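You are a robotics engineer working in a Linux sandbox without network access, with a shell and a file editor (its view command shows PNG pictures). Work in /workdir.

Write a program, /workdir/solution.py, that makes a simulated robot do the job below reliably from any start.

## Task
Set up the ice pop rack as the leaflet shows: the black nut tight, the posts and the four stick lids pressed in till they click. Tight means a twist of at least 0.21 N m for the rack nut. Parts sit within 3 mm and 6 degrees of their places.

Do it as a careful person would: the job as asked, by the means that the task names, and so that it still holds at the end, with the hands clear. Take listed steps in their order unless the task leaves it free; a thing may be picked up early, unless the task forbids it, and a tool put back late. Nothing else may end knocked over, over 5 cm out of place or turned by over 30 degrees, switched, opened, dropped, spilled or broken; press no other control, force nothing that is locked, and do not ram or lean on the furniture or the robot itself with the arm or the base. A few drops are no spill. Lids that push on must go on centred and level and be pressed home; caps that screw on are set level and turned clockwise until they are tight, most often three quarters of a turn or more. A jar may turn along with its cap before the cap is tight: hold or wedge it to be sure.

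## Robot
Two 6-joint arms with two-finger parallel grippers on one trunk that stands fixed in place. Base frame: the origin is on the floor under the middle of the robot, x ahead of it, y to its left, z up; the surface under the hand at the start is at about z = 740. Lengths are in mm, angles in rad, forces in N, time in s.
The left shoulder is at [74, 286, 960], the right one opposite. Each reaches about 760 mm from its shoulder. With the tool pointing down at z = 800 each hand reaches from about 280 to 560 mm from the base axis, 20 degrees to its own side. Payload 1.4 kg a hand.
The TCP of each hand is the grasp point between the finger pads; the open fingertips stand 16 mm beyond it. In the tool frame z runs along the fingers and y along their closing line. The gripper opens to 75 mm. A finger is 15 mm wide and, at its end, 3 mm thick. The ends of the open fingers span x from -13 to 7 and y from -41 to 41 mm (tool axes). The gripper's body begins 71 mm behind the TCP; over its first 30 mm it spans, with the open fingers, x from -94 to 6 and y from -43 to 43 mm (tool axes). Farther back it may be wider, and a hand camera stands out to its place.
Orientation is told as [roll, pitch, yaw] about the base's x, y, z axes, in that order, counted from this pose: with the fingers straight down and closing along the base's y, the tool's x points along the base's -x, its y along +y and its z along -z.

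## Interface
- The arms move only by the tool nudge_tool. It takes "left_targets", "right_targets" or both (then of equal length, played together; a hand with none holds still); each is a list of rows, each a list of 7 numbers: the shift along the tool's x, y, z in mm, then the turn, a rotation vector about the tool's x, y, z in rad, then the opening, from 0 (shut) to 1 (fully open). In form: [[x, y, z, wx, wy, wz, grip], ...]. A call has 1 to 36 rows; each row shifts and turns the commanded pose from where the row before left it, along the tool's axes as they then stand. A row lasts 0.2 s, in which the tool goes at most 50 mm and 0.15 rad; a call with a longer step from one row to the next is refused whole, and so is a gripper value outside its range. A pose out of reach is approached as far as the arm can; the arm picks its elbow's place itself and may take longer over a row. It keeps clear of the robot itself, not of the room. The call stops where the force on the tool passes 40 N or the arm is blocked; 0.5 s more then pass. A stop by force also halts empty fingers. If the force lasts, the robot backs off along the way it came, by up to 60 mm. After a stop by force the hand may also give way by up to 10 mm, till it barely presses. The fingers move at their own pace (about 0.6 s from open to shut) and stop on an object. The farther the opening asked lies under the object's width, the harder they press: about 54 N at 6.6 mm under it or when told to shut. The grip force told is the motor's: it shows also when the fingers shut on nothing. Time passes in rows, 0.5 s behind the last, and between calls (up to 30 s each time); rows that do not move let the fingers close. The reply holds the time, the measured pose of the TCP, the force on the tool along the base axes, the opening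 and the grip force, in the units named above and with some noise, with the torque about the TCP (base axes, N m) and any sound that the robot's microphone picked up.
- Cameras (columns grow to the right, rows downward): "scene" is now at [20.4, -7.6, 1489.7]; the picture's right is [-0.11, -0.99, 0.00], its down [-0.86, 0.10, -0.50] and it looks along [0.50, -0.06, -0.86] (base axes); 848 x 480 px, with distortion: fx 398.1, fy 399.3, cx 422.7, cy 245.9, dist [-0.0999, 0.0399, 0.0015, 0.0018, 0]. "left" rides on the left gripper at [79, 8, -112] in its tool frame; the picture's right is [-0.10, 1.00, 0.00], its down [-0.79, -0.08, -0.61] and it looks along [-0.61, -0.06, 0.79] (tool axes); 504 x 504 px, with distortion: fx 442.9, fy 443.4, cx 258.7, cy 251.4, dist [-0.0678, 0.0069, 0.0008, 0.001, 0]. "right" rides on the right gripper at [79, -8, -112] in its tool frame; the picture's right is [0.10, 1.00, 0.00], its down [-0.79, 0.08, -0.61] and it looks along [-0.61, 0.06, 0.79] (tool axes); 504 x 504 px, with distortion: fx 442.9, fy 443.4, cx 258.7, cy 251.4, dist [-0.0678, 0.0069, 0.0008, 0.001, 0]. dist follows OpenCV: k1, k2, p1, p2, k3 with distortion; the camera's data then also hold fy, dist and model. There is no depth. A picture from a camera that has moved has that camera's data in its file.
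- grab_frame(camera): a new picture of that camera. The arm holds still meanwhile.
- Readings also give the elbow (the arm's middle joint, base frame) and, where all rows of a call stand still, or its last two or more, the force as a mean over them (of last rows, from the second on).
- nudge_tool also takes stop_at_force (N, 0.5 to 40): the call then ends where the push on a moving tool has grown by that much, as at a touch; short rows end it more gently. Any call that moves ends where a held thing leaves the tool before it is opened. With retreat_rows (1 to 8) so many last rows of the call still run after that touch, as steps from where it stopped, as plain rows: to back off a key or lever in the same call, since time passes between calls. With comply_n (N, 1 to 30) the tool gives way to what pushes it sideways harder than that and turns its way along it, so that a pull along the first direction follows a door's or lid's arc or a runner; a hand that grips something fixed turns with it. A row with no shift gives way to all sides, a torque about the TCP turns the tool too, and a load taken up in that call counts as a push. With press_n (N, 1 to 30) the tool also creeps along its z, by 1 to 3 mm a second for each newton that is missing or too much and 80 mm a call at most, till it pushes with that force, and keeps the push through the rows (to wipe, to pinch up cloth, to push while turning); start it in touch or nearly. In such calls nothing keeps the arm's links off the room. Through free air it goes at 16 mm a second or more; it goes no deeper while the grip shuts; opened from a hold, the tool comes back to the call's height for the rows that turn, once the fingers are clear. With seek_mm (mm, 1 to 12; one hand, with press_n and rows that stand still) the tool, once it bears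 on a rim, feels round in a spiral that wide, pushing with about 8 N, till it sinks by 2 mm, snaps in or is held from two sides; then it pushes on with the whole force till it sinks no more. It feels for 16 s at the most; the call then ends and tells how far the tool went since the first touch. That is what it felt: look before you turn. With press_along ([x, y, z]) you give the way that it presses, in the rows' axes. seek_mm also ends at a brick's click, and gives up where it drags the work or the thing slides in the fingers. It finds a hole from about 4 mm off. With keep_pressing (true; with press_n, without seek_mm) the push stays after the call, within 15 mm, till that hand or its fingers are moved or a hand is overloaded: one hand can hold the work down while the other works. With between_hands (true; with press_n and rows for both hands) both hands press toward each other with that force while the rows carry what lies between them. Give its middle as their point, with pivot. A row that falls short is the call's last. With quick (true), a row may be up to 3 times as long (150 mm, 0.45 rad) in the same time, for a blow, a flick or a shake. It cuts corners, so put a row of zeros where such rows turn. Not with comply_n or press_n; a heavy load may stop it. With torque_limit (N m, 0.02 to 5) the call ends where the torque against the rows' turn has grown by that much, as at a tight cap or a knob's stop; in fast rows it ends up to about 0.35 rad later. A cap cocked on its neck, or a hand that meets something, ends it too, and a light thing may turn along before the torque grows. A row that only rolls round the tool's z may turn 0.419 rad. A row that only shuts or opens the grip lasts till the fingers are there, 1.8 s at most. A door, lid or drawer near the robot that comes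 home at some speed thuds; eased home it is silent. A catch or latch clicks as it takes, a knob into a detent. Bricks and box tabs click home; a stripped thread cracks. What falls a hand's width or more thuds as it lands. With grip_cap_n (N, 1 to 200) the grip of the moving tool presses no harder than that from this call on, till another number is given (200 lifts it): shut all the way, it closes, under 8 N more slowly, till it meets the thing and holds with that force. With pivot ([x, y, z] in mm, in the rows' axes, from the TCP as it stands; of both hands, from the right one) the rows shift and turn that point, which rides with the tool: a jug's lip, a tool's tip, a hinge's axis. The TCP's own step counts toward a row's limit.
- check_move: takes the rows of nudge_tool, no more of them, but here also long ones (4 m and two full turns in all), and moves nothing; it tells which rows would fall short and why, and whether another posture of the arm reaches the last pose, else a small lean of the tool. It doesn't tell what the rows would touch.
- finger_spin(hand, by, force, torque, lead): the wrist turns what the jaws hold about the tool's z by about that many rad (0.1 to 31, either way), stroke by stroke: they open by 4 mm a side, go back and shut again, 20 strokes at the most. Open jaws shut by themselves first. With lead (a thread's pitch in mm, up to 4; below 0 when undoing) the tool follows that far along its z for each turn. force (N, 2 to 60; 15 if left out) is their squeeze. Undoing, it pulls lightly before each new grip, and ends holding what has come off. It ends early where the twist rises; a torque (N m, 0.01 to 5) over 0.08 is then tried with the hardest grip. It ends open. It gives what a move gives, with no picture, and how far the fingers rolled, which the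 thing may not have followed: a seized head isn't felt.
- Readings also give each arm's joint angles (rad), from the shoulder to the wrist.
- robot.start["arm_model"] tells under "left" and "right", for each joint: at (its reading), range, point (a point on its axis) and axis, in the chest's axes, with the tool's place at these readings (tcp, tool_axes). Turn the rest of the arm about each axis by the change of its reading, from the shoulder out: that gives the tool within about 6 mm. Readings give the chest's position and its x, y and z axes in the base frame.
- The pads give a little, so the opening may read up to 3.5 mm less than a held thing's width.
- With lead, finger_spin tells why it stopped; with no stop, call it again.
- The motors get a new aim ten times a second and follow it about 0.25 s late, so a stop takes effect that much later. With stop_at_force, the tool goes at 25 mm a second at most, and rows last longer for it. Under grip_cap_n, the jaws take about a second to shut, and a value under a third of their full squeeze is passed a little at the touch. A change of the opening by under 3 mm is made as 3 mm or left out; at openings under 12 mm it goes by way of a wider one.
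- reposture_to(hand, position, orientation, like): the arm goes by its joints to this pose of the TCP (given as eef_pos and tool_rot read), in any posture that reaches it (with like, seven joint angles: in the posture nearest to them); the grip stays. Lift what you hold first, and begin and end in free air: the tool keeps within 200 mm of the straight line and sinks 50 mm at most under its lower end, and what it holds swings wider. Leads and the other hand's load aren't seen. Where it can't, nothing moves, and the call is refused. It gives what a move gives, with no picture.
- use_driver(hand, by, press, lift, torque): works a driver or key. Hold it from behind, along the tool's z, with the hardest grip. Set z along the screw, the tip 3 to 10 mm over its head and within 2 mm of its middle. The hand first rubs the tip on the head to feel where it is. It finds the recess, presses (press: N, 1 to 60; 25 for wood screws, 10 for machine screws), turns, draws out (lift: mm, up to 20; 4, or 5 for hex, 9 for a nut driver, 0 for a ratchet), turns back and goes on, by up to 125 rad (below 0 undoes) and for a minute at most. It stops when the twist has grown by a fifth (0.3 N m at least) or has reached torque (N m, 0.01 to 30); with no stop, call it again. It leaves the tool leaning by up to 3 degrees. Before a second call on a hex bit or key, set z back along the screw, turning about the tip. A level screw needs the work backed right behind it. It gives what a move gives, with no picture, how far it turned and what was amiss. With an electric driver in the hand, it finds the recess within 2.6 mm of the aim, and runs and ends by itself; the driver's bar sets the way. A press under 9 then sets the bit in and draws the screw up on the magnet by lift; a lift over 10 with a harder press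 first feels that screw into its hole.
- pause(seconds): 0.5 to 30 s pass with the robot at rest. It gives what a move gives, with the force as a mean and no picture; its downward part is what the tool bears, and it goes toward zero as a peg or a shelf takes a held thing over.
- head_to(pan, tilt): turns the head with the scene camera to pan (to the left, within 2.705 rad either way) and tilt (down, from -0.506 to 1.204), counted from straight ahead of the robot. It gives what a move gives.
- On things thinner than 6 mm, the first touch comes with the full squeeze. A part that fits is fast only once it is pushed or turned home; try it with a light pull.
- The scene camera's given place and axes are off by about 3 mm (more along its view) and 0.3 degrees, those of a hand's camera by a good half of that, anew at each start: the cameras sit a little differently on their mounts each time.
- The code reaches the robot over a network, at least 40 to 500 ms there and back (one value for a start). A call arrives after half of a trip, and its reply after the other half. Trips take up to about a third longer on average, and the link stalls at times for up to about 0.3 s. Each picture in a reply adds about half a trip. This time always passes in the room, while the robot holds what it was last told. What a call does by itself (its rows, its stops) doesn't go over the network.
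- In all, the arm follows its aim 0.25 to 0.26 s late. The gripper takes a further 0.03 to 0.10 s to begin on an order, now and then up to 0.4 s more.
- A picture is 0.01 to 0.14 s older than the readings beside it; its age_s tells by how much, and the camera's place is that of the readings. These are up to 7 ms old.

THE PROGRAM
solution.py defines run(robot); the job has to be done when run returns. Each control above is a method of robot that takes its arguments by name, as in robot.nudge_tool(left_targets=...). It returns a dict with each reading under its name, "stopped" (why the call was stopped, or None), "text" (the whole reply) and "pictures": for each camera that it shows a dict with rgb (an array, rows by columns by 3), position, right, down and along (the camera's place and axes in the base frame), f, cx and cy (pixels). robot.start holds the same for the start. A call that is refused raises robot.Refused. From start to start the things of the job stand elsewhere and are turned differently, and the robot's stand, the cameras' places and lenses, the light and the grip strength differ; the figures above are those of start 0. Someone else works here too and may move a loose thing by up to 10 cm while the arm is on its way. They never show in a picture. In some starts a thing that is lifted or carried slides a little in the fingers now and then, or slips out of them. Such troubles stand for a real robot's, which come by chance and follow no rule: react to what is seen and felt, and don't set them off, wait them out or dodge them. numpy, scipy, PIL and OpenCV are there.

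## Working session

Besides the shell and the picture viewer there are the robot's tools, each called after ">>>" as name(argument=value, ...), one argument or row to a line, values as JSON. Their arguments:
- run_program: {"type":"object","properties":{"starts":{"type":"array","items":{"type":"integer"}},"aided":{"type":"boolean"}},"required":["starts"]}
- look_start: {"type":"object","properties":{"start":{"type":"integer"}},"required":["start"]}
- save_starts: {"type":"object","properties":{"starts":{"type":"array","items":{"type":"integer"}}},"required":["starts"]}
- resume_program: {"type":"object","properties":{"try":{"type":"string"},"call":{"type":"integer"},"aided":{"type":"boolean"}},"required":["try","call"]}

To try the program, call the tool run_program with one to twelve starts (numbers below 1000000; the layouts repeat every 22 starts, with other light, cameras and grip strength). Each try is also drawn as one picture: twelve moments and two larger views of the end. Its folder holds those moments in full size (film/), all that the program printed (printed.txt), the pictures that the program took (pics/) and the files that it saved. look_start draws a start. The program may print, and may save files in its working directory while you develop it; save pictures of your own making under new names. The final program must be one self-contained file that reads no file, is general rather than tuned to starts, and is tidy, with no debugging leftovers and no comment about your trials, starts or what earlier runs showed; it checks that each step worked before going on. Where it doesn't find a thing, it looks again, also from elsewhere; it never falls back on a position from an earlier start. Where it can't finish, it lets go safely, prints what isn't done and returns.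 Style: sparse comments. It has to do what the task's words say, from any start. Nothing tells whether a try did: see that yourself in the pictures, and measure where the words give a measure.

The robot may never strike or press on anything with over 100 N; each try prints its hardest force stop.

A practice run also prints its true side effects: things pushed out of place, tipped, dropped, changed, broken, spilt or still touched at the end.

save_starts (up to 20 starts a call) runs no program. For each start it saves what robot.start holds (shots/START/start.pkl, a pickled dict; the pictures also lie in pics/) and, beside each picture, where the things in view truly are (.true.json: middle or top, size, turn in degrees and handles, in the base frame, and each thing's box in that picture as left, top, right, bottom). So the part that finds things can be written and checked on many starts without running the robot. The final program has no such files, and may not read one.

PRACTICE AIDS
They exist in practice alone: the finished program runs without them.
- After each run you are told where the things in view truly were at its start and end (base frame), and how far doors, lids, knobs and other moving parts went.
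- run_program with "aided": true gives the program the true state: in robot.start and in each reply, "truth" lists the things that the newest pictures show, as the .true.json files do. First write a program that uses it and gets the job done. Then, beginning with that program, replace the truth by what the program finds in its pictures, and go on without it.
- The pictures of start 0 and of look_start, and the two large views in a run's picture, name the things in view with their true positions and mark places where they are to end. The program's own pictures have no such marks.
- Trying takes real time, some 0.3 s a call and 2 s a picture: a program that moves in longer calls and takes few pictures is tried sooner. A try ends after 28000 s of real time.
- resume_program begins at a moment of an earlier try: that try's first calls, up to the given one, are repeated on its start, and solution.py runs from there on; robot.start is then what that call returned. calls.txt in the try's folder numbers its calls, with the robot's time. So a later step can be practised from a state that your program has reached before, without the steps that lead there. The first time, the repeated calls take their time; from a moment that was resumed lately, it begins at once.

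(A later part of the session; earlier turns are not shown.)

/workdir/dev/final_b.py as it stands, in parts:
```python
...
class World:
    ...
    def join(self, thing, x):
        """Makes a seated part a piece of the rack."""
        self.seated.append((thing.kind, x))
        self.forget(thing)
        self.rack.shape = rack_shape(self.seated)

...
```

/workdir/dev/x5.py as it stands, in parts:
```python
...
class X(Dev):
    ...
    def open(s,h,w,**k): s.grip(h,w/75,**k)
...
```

>>> run_program(
  starts=[117,118,119,120,121,122,123,124,125,126],
)

```text
start 117: the program ran to its end; ended at 974 s after 518 calls; force stops 0; side effects: none; picture: runs/029_start117/film.png
truly, at the start (base frame, mm): mold plate middle [555.0, -50.0, 756.0], turned -90.0 degrees; round pop mold middle [271.0, 235.0, 784.0], turned -179.0 degrees; round pop mold middle [282.0, 25.0, 784.0], turned 28.0 degrees; flat pop mold middle [462.0, 161.0, 784.0], turned 173.0 degrees; flat pop mold middle [630.0, 97.0, 784.0], turned -84.0 degrees; rack post middle [403.0, 370.0, 793.0], turned -105.0 degrees; rack post middle [390.0, 321.0, 793.0], turned -105.0 degrees; rack nut middle [265.0, 109.0, 751.0], turned -74.0 degrees; round stick lid middle [244.0, -234.0, 763.0], turned -173.0 degrees; round stick lid middle [337.0, -390.0, 763.0], turned 173.0 degrees; flat stick lid middle [612.0, -179.0, 758.0], turned 116.0 degrees; flat stick lid middle [506.0, -195.0, 759.0], turned -157.0 degrees; rack base middle [420.0, -50.0, 793.0], turned -90.0 degrees; plate rest middle [555.0, -50.0, 747.0], turned -90.0 degrees; mold board middle [467.0, 300.0, 755.0], turned -105.0 degrees; lid board middle [494.0, -368.0, 773.0], turned -94.0 degrees
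truly, at the end (base frame, mm): mold plate middle [420.0, -51.0, 830.0], turned -90.0 degrees; round pop mold middle [420.0, -105.0, 801.0], turned 136.0 degrees; round pop mold middle [420.0, 2.0, 801.0], turned 38.0 degrees; flat pop mold middle [420.0, -154.0, 801.0], turned 90.0 degrees; flat pop mold middle [420.0, 52.0, 801.0], turned -90.0 degrees; rack post middle [420.0, 92.0, 794.0], turned -149.0 degrees; rack post middle [420.0, -192.0, 794.0], turned 165.0 degrees; rack nut middle [420.0, -50.0, 844.0], turned 137.0 degrees; round stick lid middle [420.0, -105.0, 839.0], turned -163.0 degrees; round stick lid middle [420.0, 2.0, 839.0], turned -149.0 degrees; flat stick lid middle [420.0, -154.0, 839.0], turned -90.0 degrees; flat stick lid middle [420.0, 52.0, 839.0], turned -89.0 degrees; lid board middle [494.0, -368.0, 773.0], turned -94.0 degrees; mold board middle [467.0, 300.0, 755.0], turned -105.0 degrees

start 118: the program ran to its end; ended at 1041 s after 598 calls; force stops 0; side effects: none; picture: runs/029_start118/film.png
truly, at the start (base frame, mm): mold plate middle [617.0, -3.0, 756.0], turned -92.0 degrees; round pop mold middle [364.0, 70.0, 784.0], turned -153.0 degrees; round pop mold middle [323.0, 328.0, 784.0], turned 43.0 degrees; flat pop mold middle [505.0, 374.0, 792.0], turned 120.0 degrees; flat pop mold middle [497.0, 159.0, 784.0], turned -15.0 degrees; rack post middle [418.0, 331.0, 793.0], turned -81.0 degrees; rack post middle [425.0, 282.0, 793.0], turned -81.0 degrees; rack nut middle [467.0, 229.0, 759.0], turned -100.0 degrees; round stick lid middle [497.0, -532.0, 762.0], turned -142.0 degrees; flat stick lid middle [327.0, -462.0, 758.0], turned 161.0 degrees; flat stick lid middle [346.0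, -318.0, 758.0], turned 46.0 degrees; mold board middle [504.0, 294.0, 755.0], turned -81.0 degrees; lid board middle [466.0, -407.0, 773.0], turned -94.0 degrees; rack base middle [470.0, -50.0, 793.0], turned -90.0 degrees
truly, at the end (base frame, mm): mold plate middle [470.0, -50.0, 830.0], turned -90.0 degrees; round pop mold middle [471.0, -104.0, 801.0], turned 177.0 degrees; round pop mold middle [470.0, 4.0, 801.0], turned 24.0 degrees; flat pop mold middle [470.0, 54.0, 801.0], turned 90.0 degrees; flat pop mold middle [470.0, -152.0, 801.0], turned -90.0 degrees; rack post middle [470.0, 92.0, 794.0], turned -120.0 degrees; rack post middle [470.0, -192.0, 794.0], turned -160.0 degrees; rack nut middle [470.0, -50.0, 844.0], turned 169.0 degrees; round stick lid middle [471.0, -104.0, 839.0], turned -130.0 degrees; round stick lid middle [470.0, 4.0, 839.0], turned 138.0 degrees; flat stick lid middle [470.0, 54.0, 839.0], turned 91.0 degrees; flat stick lid middle [470.0, -152.0, 839.0], turned -90.0 degrees; lid board middle [466.0, -407.0, 773.0], turned -94.0 degrees; mold board middle [504.0, 294.0, 755.0], turned -81.0 degrees

start 119: the program ran to its end; ended at 1022 s after 574 calls; force stops 0; side effects: none; picture: runs/029_start119/film.png
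truly, at the start (base frame, mm): mold plate middle [555.0, -115.0, 756.0], turned -93.0 degrees; round pop mold middle [260.0, -105.0, 784.0], turned -98.0 degrees; round pop mold middle [257.0, 293.0, 784.0], turned -165.0 degrees; flat pop mold middle [385.0, 306.0, 784.0], turned 64.0 degrees; flat pop mold middle [570.0, 101.0, 784.0], turned 169.0 degrees; rack post middle [295.0, 215.0, 793.0], turned -90.0 degrees; rack post middle [295.0, 165.0, 793.0], turned -90.0 degrees; rack nut middle [267.0, 18.0, 751.0], turned 123.0 degrees; round stick lid middle [481.0, -284.0, 763.0], turned 139.0 degrees; flat stick lid middle [259.0, -262.0, 758.0], turned -172.0 degrees; flat stick lid middle [297.0, -439.0, 762.0], turned 163.0 degrees; rack base middle [370.0, -150.0, 793.0], turned -90.0 degrees; mold board middle [375.0, 165.0, 755.0], turned -90.0 degrees; plate rest middle [555.0, -115.0, 747.0], turned -93.0 degrees; lid board middle [406.0, -421.0, 773.0], turned -93.0 degrees; ice pop rack leaflet middle [748.0, -78.0, 873.0], turned -85.0 degrees
truly, at the end (base frame, mm): mold plate middle [370.0, -150.0, 830.0], turned -90.0 degrees; round pop mold middle [371.0, -96.0, 801.0], turned -103.0 degrees; round pop mold middle [370.0, -203.0, 801.0], turned 100.0 degrees; flat pop mold middle [369.0, -47.0, 801.0], turned -90.0 degrees; flat pop mold middle [371.0, -253.0, 801.0], turned 90.0 degrees; rack post middle [370.0, -8.0, 794.0], turned -60.0 degrees; rack post middle [370.0, -292.0, 794.0], turned -165.0 degrees; rack nut middle [370.0, -150.0, 844.0], turned 42.0 degrees; round stick lid middle [371.0, -96.0, 839.0], turned 105.0 degrees; round stick lid middle [370.0, -203.0, 839.0], turned 147.0 degrees; flat stick lid middle [369.0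, -47.0, 839.0], turned -89.0 degrees; flat stick lid middle [371.0, -253.0, 839.0], turned -90.0 degrees; lid board middle [407.0, -421.0, 773.0], turned -93.0 degrees; mold board middle [375.0, 165.0, 755.0], turned -90.0 degrees; rack base middle [370.0, -150.0, 793.0], turned -90.0 degrees

start 120: the program ran to its end; ended at 1106 s after 606 calls; force stops 0; side effects: none; picture: runs/029_start120/film.png
truly, at the start (base frame, mm): mold plate middle [501.0, 44.0, 756.0], turned -92.0 degrees; round pop mold middle [469.0, 404.0, 792.0], turned 36.0 degrees; round pop mold middle [439.0, 546.0, 757.0], turned 137.0 degrees; flat pop mold middle [211.0, 356.0, 784.0], turned -163.0 degrees; flat pop mold middle [455.0, 264.0, 784.0], turned 85.0 degrees; rack post middle [323.0, 476.0, 793.0], turned -100.0 degrees; rack post middle [314.0, 427.0, 793.0], turned -100.0 degrees; rack nut middle [227.0, 201.0, 751.0], turned -89.0 degrees; round stick lid middle [516.0, -178.0, 762.0], turned 124.0 degrees; round stick lid middle [204.0, -187.0, 763.0], turned -140.0 degrees; flat stick lid middle [512.0, -337.0, 758.0], turned 87.0 degrees; flat stick lid middle [361.0, -363.0, 765.0], turned 31.0 degrees; lid board middle [370.0, -308.0, 773.0], turned -87.0 degrees; mold board middle [393.0, 413.0, 755.0], turned -100.0 degrees; rack base middle [370.0, 50.0, 793.0], turned -90.0 degrees; plate rest middle [501.0, 44.0, 747.0], turned -92.0 degrees
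truly, at the end (base frame, mm): mold plate middle [370.0, 50.0, 830.0], turned -90.0 degrees; round pop mold middle [370.0, -6.0, 801.0], turned -24.0 degrees; round pop mold middle [369.0, 103.0, 801.0], turned -31.0 degrees; flat pop mold middle [371.0, -54.0, 801.0], turned 90.0 degrees; flat pop mold middle [370.0, 152.0, 801.0], turned 90.0 degrees; rack post middle [370.0, 192.0, 794.0], turned -150.0 degrees; rack post middle [370.0, -92.0, 794.0], turned -120.0 degrees; rack nut middle [370.0, 50.0, 844.0], turned -112.0 degrees; round stick lid middle [370.0, -6.0, 839.0], turned -151.0 degrees; round stick lid middle [369.0, 103.0, 839.0], turned -91.0 degrees; flat stick lid middle [370.0, 152.0, 839.0], turned -90.0 degrees; flat stick lid middle [371.0, -54.0, 839.0], turned -90.0 degrees; mold board middle [393.0, 413.0, 755.0], turned -100.0 degrees; lid board middle [370.0, -308.0, 773.0], turned -87.0 degrees

start 121: the program ran to its end; ended at 1022 s after 490 calls; force stops 0; side effects: none; picture: runs/029_start121/film.png
truly, at the start (base frame, mm): mold plate middle [497.0, -43.0, 756.0], turned -89.0 degrees; round pop mold middle [540.0, 179.0, 784.0], turned 159.0 degrees; round pop mold middle [213.0, 309.0, 784.0], turned 86.0 degrees; flat pop mold middle [572.0, 278.0, 784.0], turned 8.0 degrees; flat pop mold middle [352.0, 415.0, 784.0], turned 159.0 degrees; rack post middle [295.0, 315.0, 793.0], turned -90.0 degrees; rack post middle [295.0, 265.0, 793.0], turned -90.0 degrees; rack nut middle [290.0, 425.0, 751.0], turned 109.0 degrees; round stick lid middle [334.0, -363.0, 771.0], turned 16.0 degrees; round stick lid middle [493.0, -236.0, 763.0], turned -116.0 degrees; flat stick lid middle [283.0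, -463.0, 758.0], turned -79.0 degrees; flat stick lid middle [419.0, -432.0, 758.0], turned -162.0 degrees; mold board middle [375.0, 265.0, 755.0], turned -90.0 degrees; rack base middle [370.0, -50.0, 793.0], turned -90.0 degrees; plate rest middle [497.0, -43.0, 747.0], turned -89.0 degrees; lid board middle [308.0, -347.0, 773.0], turned -90.0 degrees
truly, at the end (base frame, mm): mold plate middle [370.0, -51.0, 830.0], turned -90.0 degrees; round pop mold middle [370.0, -105.0, 801.0], turned 104.0 degrees; round pop mold middle [369.0, 3.0, 801.0], turned -168.0 degrees; flat pop mold middle [369.0, 52.0, 801.0], turned -90.0 degrees; flat pop mold middle [370.0, -154.0, 801.0], turned 90.0 degrees; rack post middle [370.0, 92.0, 794.0], turned -121.0 degrees; rack post middle [370.0, -192.0, 794.0], turned -180.0 degrees; rack nut middle [370.0, -50.0, 844.0], turned 4.0 degrees; round stick lid middle [370.0, -105.0, 839.0], turned -121.0 degrees; round stick lid middle [369.0, 3.0, 839.0], turned 116.0 degrees; flat stick lid middle [369.0, 52.0, 839.0], turned -90.0 degrees; flat stick lid middle [370.0, -154.0, 839.0], turned -90.0 degrees; lid board middle [312.0, -354.0, 773.0], turned -92.0 degrees; mold board middle [375.0, 265.0, 755.0], turned -90.0 degrees

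start 122: the program ran to its end; ended at 1359 s after 720 calls; force stops 0; side effects: none; picture: runs/029_start122/film.png
truly, at the start (base frame, mm): mold plate middle [543.0, -202.0, 756.0], turned -91.0 degrees; round pop mold middle [661.0, 157.0, 784.0], turned -174.0 degrees; round pop mold middle [264.0, 86.0, 784.0], turned -172.0 degrees; flat pop mold middle [463.0, 304.0, 784.0], turned 72.0 degrees; flat pop mold middle [595.0, 49.0, 784.0], turned -155.0 degrees; rack post middle [345.0, 215.0, 793.0], turned -90.0 degrees; rack post middle [345.0, 165.0, 793.0], turned -90.0 degrees; round stick lid middle [605.0, -318.0, 762.0], turned 100.0 degrees; round stick lid middle [525.0, -436.0, 762.0], turned -110.0 degrees; flat stick lid middle [256.0, -355.0, 758.0], turned -141.0 degrees; flat stick lid middle [472.0, -630.0, 758.0], turned -23.0 degrees; rack base middle [420.0, -150.0, 793.0], turned -90.0 degrees; mold board middle [425.0, 165.0, 755.0], turned -90.0 degrees; plate rest middle [543.0, -202.0, 747.0], turned -91.0 degrees; lid board middle [406.0, -514.0, 773.0], turned -91.0 degrees; ice pop rack leaflet middle [756.0, -207.0, 873.0], turned -91.0 degrees
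truly, at the end (base frame, mm): mold plate middle [419.0, -149.0, 830.0], turned -90.0 degrees; round pop mold middle [419.0, -204.0, 801.0], turned 125.0 degrees; round pop mold middle [420.0, -96.0, 801.0], turned 146.0 degrees; flat pop mold middle [420.0, -47.0, 801.0], turned -90.0 degrees; flat pop mold middle [419.0, -252.0, 801.0], turned -91.0 degrees; rack post middle [420.0, -8.0, 794.0], turned 177.0 degrees; rack post middle [420.0, -292.0, 794.0], turned -165.0 degrees; rack nut middle [420.0, -150.0, 844.0], turned 85.0 degrees; round stick lid middle [420.0, -96.0, 839.0], turned -42.0 degrees; round stick lid middle [419.0, -204.0, 839.0], turned 167.0 degrees; flat stick lid middle [419.0, -252.0, 839.0], turned 90.0 degrees; flat stick lid middle [420.0, -47.0, 839.0], turned 90.0 degrees; lid board middle [406.0, -514.0, 773.0], turned -91.0 degrees; mold board middle [425.0, 165.0, 755.0], turned -90.0 degrees

start 123: the program ran to its end; ended at 1370 s after 623 calls; force stops 0; side effects: none; picture: runs/029_start123/film.png
truly, at the start (base frame, mm): mold plate middle [494.0, -132.0, 756.0], turned -84.0 degrees; round pop mold middle [467.0, 290.0, 784.0], turned 97.0 degrees; round pop mold middle [218.0, 12.0, 784.0], turned 53.0 degrees; flat pop mold middle [256.0, -68.0, 784.0], turned -43.0 degrees; flat pop mold middle [194.0, 182.0, 752.0], turned -39.0 degrees; rack post middle [334.0, 208.0, 793.0], turned -100.0 degrees; rack post middle [325.0, 158.0, 793.0], turned -100.0 degrees; rack nut middle [249.0, 335.0, 751.0], turned -111.0 degrees; round stick lid middle [262.0, -166.0, 763.0], turned -135.0 degrees; round stick lid middle [500.0, -187.0, 772.0], turned 18.0 degrees; flat stick lid middle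 [416.0, -367.0, 757.0], turned -50.0 degrees; flat stick lid middle [241.0, -325.0, 758.0], turned -109.0 degrees; rack base middle [370.0, -150.0, 793.0], turned -90.0 degrees; mold board middle [404.0, 145.0, 755.0], turned -100.0 degrees; plate rest middle [494.0, -132.0, 747.0], turned -84.0 degrees; lid board middle [375.0, -465.0, 773.0], turned -90.0 degrees
truly, at the end (base frame, mm): mold plate middle [371.0, -150.0, 830.0], turned -90.0 degrees; round pop mold middle [370.0, -204.0, 801.0], turned -14.0 degrees; round pop mold middle [372.0, -97.0, 801.0], turned 18.0 degrees; flat pop mold middle [371.0, -48.0, 801.0], turned -90.0 degrees; flat pop mold middle [371.0, -252.0, 801.0], turned -90.0 degrees; rack post middle [371.0, -8.0, 794.0], turned -104.0 degrees; rack post middle [370.0, -292.0, 794.0], turned -120.0 degrees; rack nut middle [370.0, -150.0, 844.0], turned -148.0 degrees; round stick lid middle [370.0, -204.0, 839.0], turned -65.0 degrees; round stick lid middle [372.0, -97.0, 839.0], turned -75.0 degrees; flat stick lid middle [371.0, -252.0, 839.0], turned 90.0 degrees; flat stick lid middle [371.0, -48.0, 839.0], turned -90.0 degrees; lid board middle [375.0, -465.0, 773.0], turned -90.0 degrees; rack base middle [370.0, -150.0, 793.0], turned -90.0 degrees

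start 124: the program ran to its end; ended at 1508 s after 860 calls; force stops 0; side effects: none; picture: runs/029_start124/film.png
truly, at the start (base frame, mm): mold plate middle [505.0, -100.0, 756.0], turned -90.0 degrees; round pop mold middle [249.0, -35.0, 784.0], turned 164.0 degrees; round pop mold middle [266.0, 69.0, 784.0], turned 137.0 degrees; flat pop mold middle [428.0, 352.0, 784.0], turned 168.0 degrees; flat pop mold middle [218.0, 344.0, 784.0], turned -63.0 degrees; rack post middle [390.0, 254.0, 793.0], turned -94.0 degrees; rack post middle [386.0, 204.0, 793.0], turned -94.0 degrees; rack nut middle [470.0, 91.0, 754.0], turned -1.0 degrees; round stick lid middle [511.0, -375.0, 763.0], turned 101.0 degrees; round stick lid middle [243.0, -350.0, 763.0], turned 118.0 degrees; flat stick lid middle [247.0, -469.0, 758.0], turned -86.0 degrees; flat stick lid middle [437.0, -298.0, 758.0], turned 67.0 degrees; rack base middle [370.0, -100.0, 793.0], turned -90.0 degrees; mold board middle [466.0, 198.0, 755.0], turned -94.0 degrees; plate rest middle [505.0, -100.0, 747.0], turned -90.0 degrees; lid board middle [375.0, -415.0, 773.0], turned -90.0 degrees
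truly, at the end (base frame, mm): mold plate middle [370.0, -100.0, 830.0], turned -90.0 degrees; round pop mold middle [370.0, -46.0, 801.0], turned 135.0 degrees; round pop mold middle [369.0, -154.0, 801.0], turned 109.0 degrees; flat pop mold middle [370.0, -204.0, 801.0], turned 90.0 degrees; flat pop mold middle [370.0, 3.0, 801.0], turned -90.0 degrees; rack post middle [370.0, 42.0, 794.0], turned -120.0 degrees; rack post middle [369.0, -242.0, 794.0], turned -105.0 degrees; rack nut middle [370.0, -100.0, 844.0], turned 50.0 degrees; round stick lid middle [370.0, -46.0, 839.0], turned -93.0 degrees; round stick lid middle [369.0, -154.0, 839.0], turned -137.0 degrees; flat stick lid middle [370.0, 3.0, 839.0], turned -90.0 degrees; flat stick lid middle [370.0, -204.0, 839.0], turned -90.0 degrees; lid board middle [381.0, -418.0, 773.0], turned -87.0 degrees; mold board middle [466.0, 198.0, 755.0], turned -94.0 degrees

start 125: the program ran to its end; ended at 1497 s after 804 calls; force stops 0; side effects: none; picture: runs/029_start125/film.png
truly, at the start (base frame, mm): mold plate middle [637.0, -61.0, 756.0], turned -102.0 degrees; round pop mold middle [301.0, 313.0, 784.0], turned 168.0 degrees; round pop mold middle [512.0, 387.0, 792.0], turned 88.0 degrees; flat pop mold middle [361.0, 247.0, 792.0], turned 7.0 degrees; flat pop mold middle [624.0, 168.0, 784.0], turned 98.0 degrees; rack post middle [395.0, 365.0, 793.0], turned -90.0 degrees; rack post middle [395.0, 315.0, 793.0], turned -90.0 degrees; round stick lid middle [552.0, -376.0, 762.0], turned -36.0 degrees; round stick lid middle [312.0, -370.0, 763.0], turned 134.0 degrees; flat stick lid middle [338.0, -39.0, 758.0], turned 99.0 degrees; flat stick lid middle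 [600.0, -249.0, 758.0], turned -106.0 degrees; lid board middle [435.0, -314.0, 773.0], turned -84.0 degrees; rack base middle [470.0, 0.0, 793.0], turned -90.0 degrees; mold board middle [475.0, 315.0, 755.0], turned -90.0 degrees; plate rest middle [637.0, -61.0, 747.0], turned -102.0 degrees
truly, at the end (base frame, mm): mold plate middle [470.0, 0.0, 830.0], turned -90.0 degrees; round pop mold middle [471.0, -54.0, 801.0], turned 91.0 degrees; round pop mold middle [469.0, 54.0, 801.0], turned -17.0 degrees; flat pop mold middle [471.0, -103.0, 801.0], turned -90.0 degrees; flat pop mold middle [470.0, 103.0, 801.0], turned 90.0 degrees; rack post middle [470.0, 142.0, 794.0], turned -120.0 degrees; rack post middle [470.0, -142.0, 794.0], turned -180.0 degrees; rack nut middle [470.0, 0.0, 844.0], turned 126.0 degrees; round stick lid middle [469.0, 54.0, 839.0], turned -119.0 degrees; round stick lid middle [471.0, -54.0, 839.0], turned -119.0 degrees; flat stick lid middle [471.0, -103.0, 839.0], turned 90.0 degrees; flat stick lid middle [470.0, 103.0, 839.0], turned -90.0 degrees; lid board middle [435.0, -315.0, 773.0], turned -84.0 degrees; mold board middle [475.0, 315.0, 755.0], turned -90.0 degrees

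start 126: the program ran to its end; ended at 1062 s after 597 calls; force stops 0; side effects: none; picture: runs/029_start126/film.png
truly, at the start (base frame, mm): mold plate middle [527.0, 29.0, 756.0], turned -88.0 degrees; round pop mold middle [399.0, 476.0, 784.0], turned 86.0 degrees; round pop mold middle [567.0, 242.0, 784.0], turned -161.0 degrees; flat pop mold middle [252.0, 460.0, 784.0], turned -62.0 degrees; flat pop mold middle [297.0, 183.0, 784.0], turned -124.0 degrees; rack post middle [345.0, 415.0, 793.0], turned -90.0 degrees; rack post middle [345.0, 365.0, 793.0], turned -90.0 degrees; rack nut middle [495.0, 481.0, 751.0], turned -47.0 degrees; round stick lid middle [265.0, -46.0, 763.0], turned 169.0 degrees; flat stick lid middle [593.0, -50.0, 758.0], turned -76.0 degrees; flat stick lid middle [258.0, -225.0, 758.0], turned -170.0 degrees; mold board middle [425.0, 365.0, 755.0], turned -90.0 degrees; rack base middle [420.0, 50.0, 793.0], turned -90.0 degrees; plate rest middle [527.0, 29.0, 747.0], turned -88.0 degrees; lid board middle [561.0, -284.0, 773.0], turned -104.0 degrees
truly, at the end (base frame, mm): mold plate middle [419.0, 50.0, 830.0], turned -90.0 degrees; round pop mold middle [419.0, -4.0, 801.0], turned 2.0 degrees; round pop mold middle [419.0, 105.0, 801.0], turned 150.0 degrees; flat pop mold middle [419.0, 153.0, 801.0], turned -90.0 degrees; flat pop mold middle [419.0, -53.0, 801.0], turned -90.0 degrees; rack post middle [420.0, 192.0, 794.0], turned -135.0 degrees; rack post middle [420.0, -92.0, 794.0], turned 120.0 degrees; rack nut middle [420.0, 50.0, 844.0], turned -166.0 degrees; round stick lid middle [419.0, 105.0, 839.0], turned 154.0 degrees; round stick lid middle [419.0, -4.0, 839.0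], turned -134.0 degrees; flat stick lid middle [419.0, -53.0, 839.0], turned -90.0 degrees; flat stick lid middle [419.0, 153.0, 839.0], turned -90.0 degrees; mold board middle [425.0, 365.0, 755.0], turned -90.0 degrees
```

```bash
cd /workdir; for s in 117 118 119 120 121 122 123 124 125 126; do d=runs/029_start$s; echo $s printed=$(wc -c < $d/printed.txt) pics=$(ls $d/pics/*.png | wc -l) $(cmp $d/solution.py solution.py && echo same); done; ls runs/029_start117 runs/029_start117/film; tail -3 runs/029_start117/calls.txt; cat dev/pm.py; cat runs/029_start117/pics/$(ls runs/029_start117/pics | grep json | sed -n 10p)
```

```text
117 printed=0 pics=79 same
118 printed=0 pics=89 same
119 printed=0 pics=94 same
120 printed=0 pics=92 same
121 printed=0 pics=82 same
122 printed=0 pics=150 same
123 printed=0 pics=108 same
124 printed=0 pics=141 same
125 printed=0 pics=142 same
126 printed=0 pics=96 same
runs/029_start117:
calls.txt
film
film.png
pics
printed.txt
solution.py

runs/029_start117/film:
00_0s.png
01_25s.png
02_78s.png
03_121s.png
04_158s.png
05_225s.png
06_282s.png
07_405s.png
08_510s.png
09_637s.png
10_884s.png
11_974s.png
516 968.5 s nudge_tool
517 970.4 s nudge_tool
518 973.5 s nudge_tool
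"montage of a clean run's own pictures: python pm.py RUN:first:last[:step] ..."
import sys, glob, os, cv2, numpy as np
ims = []
for spec in sys.argv[1:]:
    run, *r = spec.split(':'); r = [int(x) if x else None for x in r]
    files = sorted((f for f in glob.glob(f'/workdir/runs/{run}/pics/*.png') if '/000_' not in f), key=lambda f: int(os.path.basename(f).split('_')[0]))
    calls = [l.split() for l in open(f'/workdir/runs/{run}/calls.txt') if 'grab_frame' in l]
    for k in list(range(len(files)))[slice(*r)]:
        im = cv2.imread(files[k])[:390][::-1, ::-1].copy()
        cv2.putText(im, '%s #%d c%s %ss' % (run[9:], k, calls[k][0], calls[k][1][:-2]), (5, 22), 0, .75, (0, 255, 255), 2); ims.append(im)
cols = 3 if len(ims) <= 6 else 4 if len(ims) <= 16 else 6
while len(ims) % cols: ims.append(0 * ims[0])
m = np.vstack([np.hstack(ims[i:i + cols]) for i in range(0, len(ims), cols)])
k = min(1, 1600 / m.shape[1]); cv2.imwrite('/tmp/m.png', cv2.resize(m, None, fx=k, fy=k, interpolation=cv2.INTER_AREA))
{"position": [287.6, -165.2, 1107.2], "right": [-0.8795, -0.4597, -0.1235], "down": [-0.4619, 0.8869, -0.0117], "along": [0.1149, 0.0468, -0.9922], "f": 442.9, "cx": 258.7, "cy": 251.4, "fy": 443.4, "dist": [-0.0678, 0.0069, 0.0008, 0.001, 0], "model": "radial", "age_s": 0.047}
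```

View /workdir/runs/029_start124/film.png

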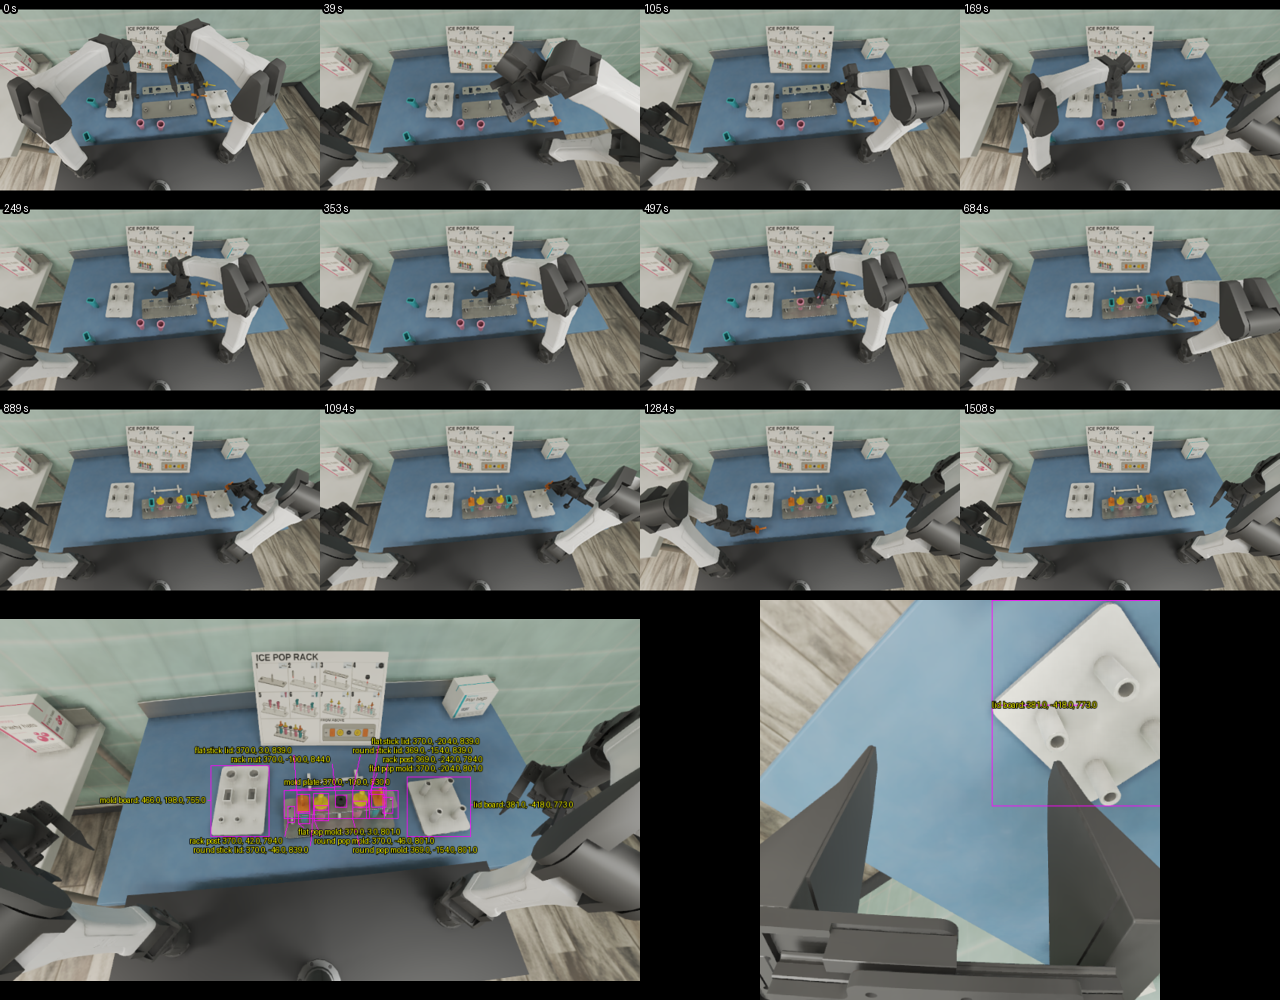

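```bash
cd /workdir; cat > /tmp/gaps.py <<'EOF'
import glob,os,json
for s in range(117,127):
    d=f'/workdir/runs/029_start{s}'
    calls=[int(l.split()[0]) for l in open(d+'/calls.txt') if 'grab_frame' in l]
    files=sorted((f for f in glob.glob(d+'/pics/*.png') if '/000_' not in f), key=lambda f:int(os.path.basename(f).split('_')[0]))
    print(s,' '.join('%d%s+%d'%(k,'L' if 'left' in f else 'R',c-p-1) for k,(f,c,p) in enumerate(zip(files,calls,[0]+calls)) if k>=12))
EOF
python /tmp/gaps.py; python - <<'EOF'
import cv2,glob,numpy as np
ims=[]
for s in range(117,127):
    im=cv2.imread(sorted(glob.glob(f'/workdir/runs/029_start{s}/film/*.png'))[-1]); im=cv2.resize(im,(640,int(640*im.shape[0]/im.shape[1])))
    cv2.putText(im,str(s),(5,25),0,.9,(0,255,255),2); ims.append(im)
ims+= [0*ims[0]]*2
cv2.imwrite('/tmp/ends.png',np.vstack([np.hstack(ims[i:i+3]) for i in range(0,12,3)]))
EOF
```

```text
117 12R+1 13R+5 14R+1 15L+9 16L+6 17L+1 18R+10 19R+5 20L+16 21L+5 22L+1 23L+14 24L+5 25L+2 26L+10 27R+2 28R+8 29R+1 30R+13 31R+72 32L+2 33L+6 34L+1 35L+9 36R+2 37R+7 38R+1 39R+8 40L+2 41L+5 42L+1 43L+9 44L+1 45L+8 46L+1 47L+7 48R+2 49R+5 50R+1 51R+4 52R+7 53R+6 54R+5 55R+11 56R+7 57R+1 58R+5 59R+9 60R+5 61R+3 62R+10 63R+8 64R+1 65R+4 66R+14 67R+9 68R+1 69R+9 70R+7 71R+1 72R+10 73R+7 74R+1 75R+6
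118 12L+2 13L+6 14L+1 15L+6 16R+18 17R+7 18L+14 19L+5 20L+1 21R+15 22R+6 23R+1 24R+9 25R+5 26R+2 27R+8 28L+2 29L+7 30L+1 31L+1 32L+5 33L+1 34R+11 35R+105 36R+1 37R+7 38R+1 39R+9 40L+2 41L+5 42L+1 43L+9 44L+1 45L+5 46L+1 47L+7 48L+1 49L+6 50L+1 51L+6 52R+2 53R+6 54R+1 55R+4 56R+7 57R+5 58R+4 59R+13 60R+7 61R+1 62R+6 63L+7 64L+7 65L+5 66R+12 67R+6 68R+1 69L+7 70L+7 71L+1 72L+3 73L+6 74L+6 75L+5 76R+14 77R+5 78R+1 79R+6 80R+6 81R+1 82R+7 83R+6 84R+1 85R+6
119 12R+1 13R+6 14R+1 15L+10 16L+1 17L+1 18L+1 19L+1 20R+2 21R+1 22R+1 23R+1 24R+1 25R+1 26R+7 27R+1 28L+16 29L+7 30L+1 31R+15 32R+8 33R+2 34R+7 35R+1 36R+7 37R+1 38R+12 39R+76 40R+1 41R+8 42R+1 43R+6 44R+1 45R+7 46R+1 47R+7 48L+2 49L+7 50L+1 51L+8 52L+1 53L+6 54L+1 55L+9 56R+2 57R+7 58R+1 59R+5 60R+8 61R+6 62R+4 63R+12 64R+6 65R+1 66R+9 67R+7 68R+2 69R+6 70R+7 71R+7 72R+3 73R+12 74R+8 75R+1 76R+7 77R+7 78R+1 79R+6 80R+12 81R+7 82R+1 83R+8 84R+8 85R+1 86R+6 87R+10 88R+7 89R+1 90R+5
120 12L+2 13L+6 14L+1 15L+15 16L+6 17L+1 18L+15 19L+5 20L+2 21L+9 22L+1 23L+6 24L+1 25L+6 26L+22 27L+72 28L+1 29L+7 30L+1 31L+9 32L+1 33L+9 34L+1 35L+6 36L+2 37L+7 38L+3 39R+2 40L+2 41L+6 42L+1 43L+9 44R+2 45L+10 46R+2 47L+2 48L+6 49L+1 50L+9 51L+7 52L+1 53L+6 54L+1 55L+7 56L+1 57L+6 58R+10 59R+7 60R+6 61R+13 62R+6 63R+1 64R+3 65L+10 66L+7 67L+6 68R+14 69R+8 70R+1 71R+9 72R+7 73R+1 74R+6 75L+10 76L+7 77L+4 78R+14 79R+7 80R+1 81R+1 82R+6 83R+6 84R+1 85R+4 86R+6 87R+6 88R+5
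121 12L+2 13L+5 14L+1 15L+14 16L+5 17L+1 18L+13 19L+8 20L+2 21L+10 22L+1 23L+5 24L+1 25L+1 26R+12 27R+74 28L+2 29L+5 30L+1 31L+7 32L+1 33L+8 34L+1 35L+9 36L+1 37L+7 38L+1 39L+7 40L+1 41L+6 42L+1 43L+8 44R+2 45R+8 46R+1 47R+8 48R+7 49R+1 50R+3 51R+14 52R+1 53R+7 54R+1 55R+1 56L+9 57R+2 58R+1 59R+6 60R+1 61R+3 62R+11 63R+7 64R+1 65R+7 66R+5 67R+1 68R+4 69R+12 70R+7 71R+1 72R+7 73R+7 74R+1 75R+8 76R+6 77R+1 78R+4
122 12L+2 13L+1 14L+1 15L+1 16L+1 17R+2 18R+1 19R+1 20R+1 21R+1 22L+2 23L+1 24L+1 25L+1 26L+1 27R+2 28R+1 29R+1 30R+1 31R+1 32L+2 33L+1 34L+1 35L+1 36L+1 37L+1 38R+2 39R+1 40R+1 41R+1 42L+2 43L+1 44L+1 45L+1 46R+2 47R+1 48R+1 49R+1 50R+1 51R+1 52L+2 53L+1 54L+1 55L+1 56L+1 57L+1 58R+2 59R+1 60R+1 61R+1 62L+2 63L+1 64L+1 65L+1 66L+1 67R+2 68R+1 69R+1 70R+1 71R+2 72R+1 73R+7 74R+1 75L+14 76L+6 77L+1 78R+16 79R+5 80R+1 81R+6 82R+7 83R+2 84R+9 85R+1 86R+6 87R+1 88R+13 89R+76 90R+1 91R+6 92R+1 93R+9 94L+2 95L+7 96L+1 97L+9 98L+1 99L+5 100L+1 101R+9 102R+9 103R+1 104R+9 105L+2 106L+8 107L+1 108L+6 109R+2 110R+5 111R+1 112R+8 113R+7 114R+1 115R+4 116R+11 117R+8 118R+1 119R+9 120R+7 121R+1 122R+5 123R+7 124R+1 125R+7 126R+5 127R+13 128R+7 129R+1 130R+9 131R+7 132R+1 133R+8 134R+8 135R+1 136R+4 137R+13 138R+7 139R+1 140R+9 141R+7 142R+1 143R+8 144R+9 145R+1 146R+6
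123 12L+2 13L+1 14R+2 15R+1 16R+1 17R+1 18R+1 19R+1 20R+1 21R+1 22R+1 23R+6 24R+1 25R+6 26L+13 27L+5 28L+1 29R+16 30R+7 31R+1 32L+11 33L+6 34L+2 35L+11 36L+1 37L+5 38L+1 39L+9 40R+12 41L+2 42R+2 43R+90 44R+1 45R+6 46R+1 47R+6 48L+2 49L+7 50L+1 51L+9 52R+2 53R+5 54R+1 55R+7 56R+1 57R+6 58R+1 59R+7 60R+7 61R+1 62R+7 63R+1 64R+8 65R+1 66R+4 67R+13 68R+5 69L+4 70R+2 71R+1 72R+5 73R+2 74R+9 75R+6 76R+1 77R+6 78R+11 79R+5 80R+1 81R+8 82R+5 83R+1 84R+9 85R+5 86R+1 87R+4 88R+10 89R+5 90R+1 91R+6 92R+7 93R+3 94R+1 95R+1 96R+5 97R+1 98R+6 99R+7 100R+1 101R+7 102R+7 103R+1 104R+5
124 12R+1 13R+8 14R+1 15L+15 16L+6 17L+1 18L+13 19L+6 20L+2 21L+7 22R+2 23R+6 24R+1 25R+9 26R+14 27R+75 28R+1 29R+6 30R+1 31R+8 32R+1 33R+6 34R+1 35R+7 36L+2 37L+5 38L+1 39L+6 40L+1 41L+6 42L+1 43L+7 44L+5 45L+1 46L+9 47R+2 48R+6 49R+1 50R+8 51R+8 52R+1 53R+6 54R+10 55R+7 56R+1 57R+9 58R+1 59R+1 60L+2 61L+1 62L+1 63L+1 64L+1 65R+2 66R+1 67R+1 68R+1 69R+1 70R+1 71R+1 72R+1 73R+5 74R+1 75R+8 76R+8 77R+1 78R+4 79R+13 80R+5 81R+1 82R+5 83R+10 84R+6 85R+1 86R+5 87R+2 88R+18 89R+6 90R+1 91R+5 92R+20 93R+31 94R+1 95R+6 96R+21 97R+30 98R+1 99R+4 100R+19 101R+32 102R+1 103R+1 104R+1 105R+1 106R+6 107R+1 108R+3 109L+9 110L+7 111L+2 112L+4 113R+11 114R+6 115R+3 116R+1 117R+1 118R+5 119L+4 120L+1 121L+1 122L+1 123L+1 124R+2 125R+1 126R+1 127R+1 128R+1 129R+1 130R+1 131R+1 132R+8 133R+1 134R+10 135R+5 136R+1 137R+4
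125 12L+2 13L+6 14L+1 15L+14 16L+7 17L+1 18R+14 19R+7 20R+1 21R+8 22R+8 23R+2 24R+10 25L+2 26L+1 27L+1 28L+6 29L+1 30L+9 31L+6 32L+1 33L+11 34L+1 35R+2 36L+2 37L+1 38L+1 39R+2 40L+2 41L+1 42R+2 43R+1 44R+1 45R+1 46R+1 47R+1 48R+1 49R+1 50L+2 51L+1 52L+1 53L+1 54L+1 55L+1 56R+2 57R+1 58R+1 59R+1 60L+2 61L+6 62L+1 63L+9 64L+7 65L+1 66L+6 67L+1 68L+1 69L+2 70L+1 71R+2 72R+1 73R+1 74R+1 75R+1 76R+1 77R+1 78R+1 79R+8 80R+1 81R+6 82L+15 83L+103 84L+20 85L+1 86R+2 87L+2 88L+6 89L+1 90L+9 91L+1 92L+6 93L+1 94L+8 95L+1 96L+6 97L+1 98L+7 99L+1 100L+6 101L+1 102L+8 103R+2 104R+6 105R+1 106R+6 107R+6 108R+7 109R+6 110R+12 111R+8 112R+1 113R+9 114R+7 115R+1 116R+6 117R+5 118L+10 119L+6 120L+4 121R+10 122R+6 123R+1 124R+4 125L+10 126L+5 127L+5 128L+12 129L+6 130L+1 131L+8 132L+8 133L+2 134L+5 135R+25 136R+6 137R+1 138R+4
126 12L+2 13L+1 14L+1 15L+1 16R+2 17R+1 18R+1 19R+1 20R+1 21R+1 22L+2 23L+6 24L+1 25L+2 26L+12 27L+5 28L+1 29L+13 30L+6 31L+2 32L+6 33L+9 34L+1 35L+5 36L+1 37L+13 38L+90 39L+1 40L+8 41L+1 42L+9 43L+1 44L+6 45L+1 46L+8 47R+2 48R+5 49R+1 50R+8 51L+2 52L+6 53L+1 54L+9 55R+2 56R+9 57R+1 58R+4 59L+10 60L+8 61L+3 62R+12 63R+6 64R+1 65R+8 66R+7 67R+2 68R+5 69L+7 70L+7 71L+4 72R+14 73R+6 74R+1 75R+9 76R+6 77R+1 78R+6 79L+7 80L+7 81L+1 82L+6 83L+16 84L+6 85L+1 86R+10 87R+7 88R+1 89R+3 90R+6 91R+7 92R+3
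```

View /tmp/ends.png

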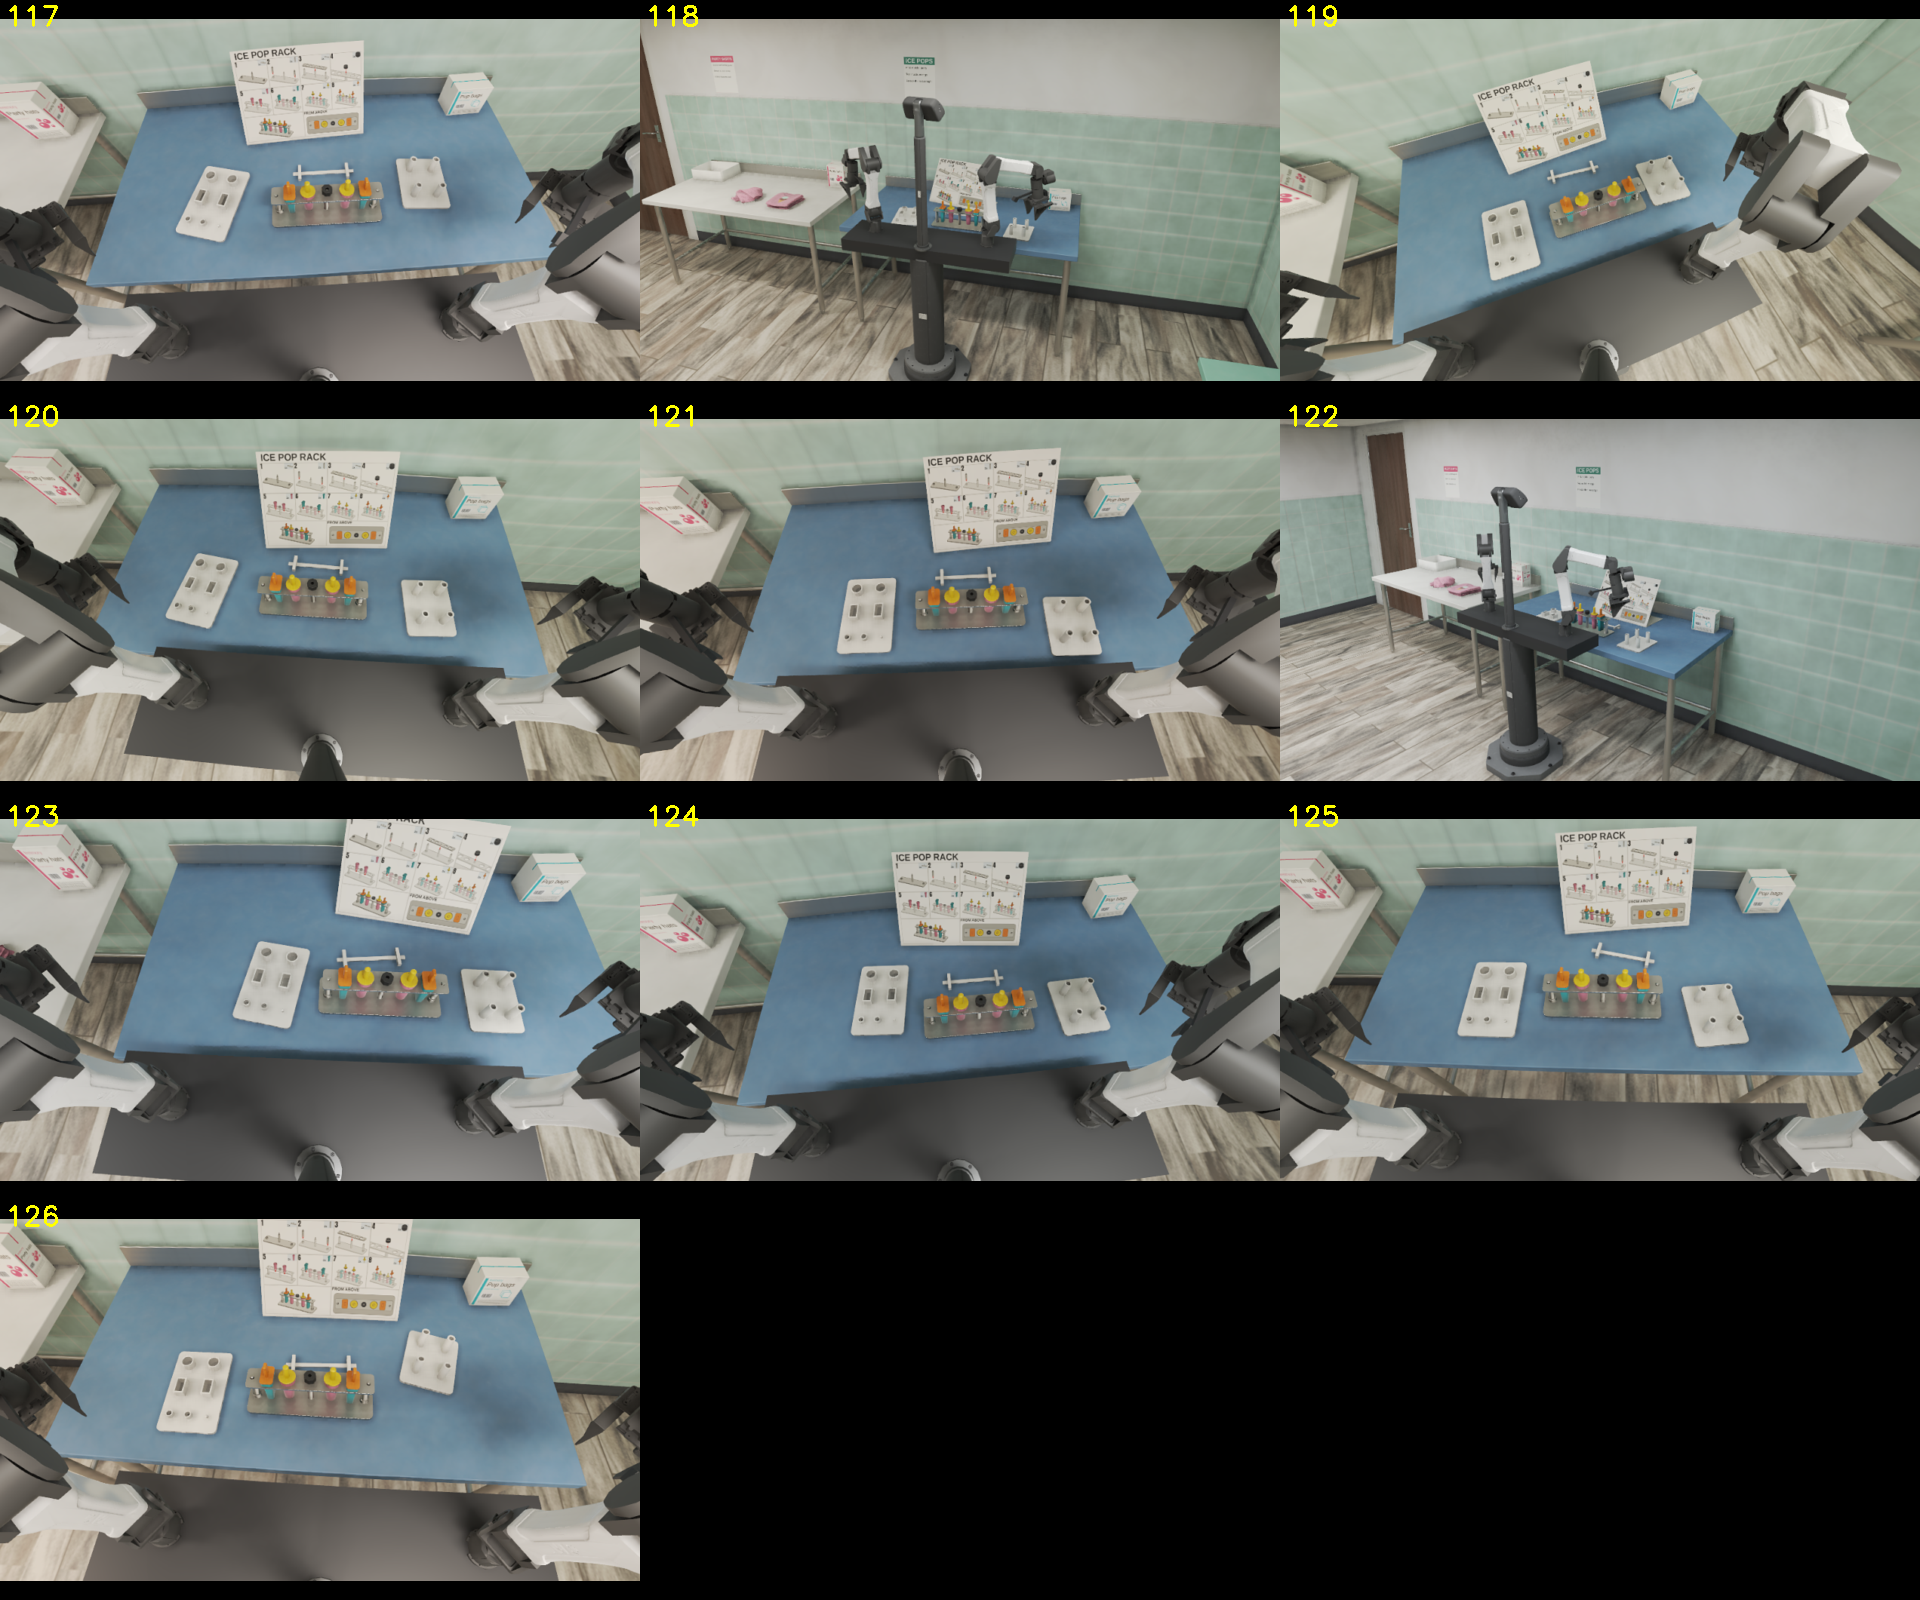

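```bash
cd /workdir/dev; python pm.py 029_start118:28:35 029_start120:35:41 029_start120:44:49 029_start121:52:58; cp /tmp/m.png /tmp/m1.png; python pm.py 029_start123:38:44 029_start123:66:73 029_start123:90:98 029_start119:68:71; cp /tmp/m.png /tmp/m2.png; python pm.py 029_start124:55:61 029_start124:85:104:2 029_start124:113:121; cp /tmp/m.png /tmp/m3.png; python pm.py 029_start125:23:38 029_start125:64:69 029_start125:82:86; cp /tmp/m.png /tmp/m4.png
```

```text
(no output)
```

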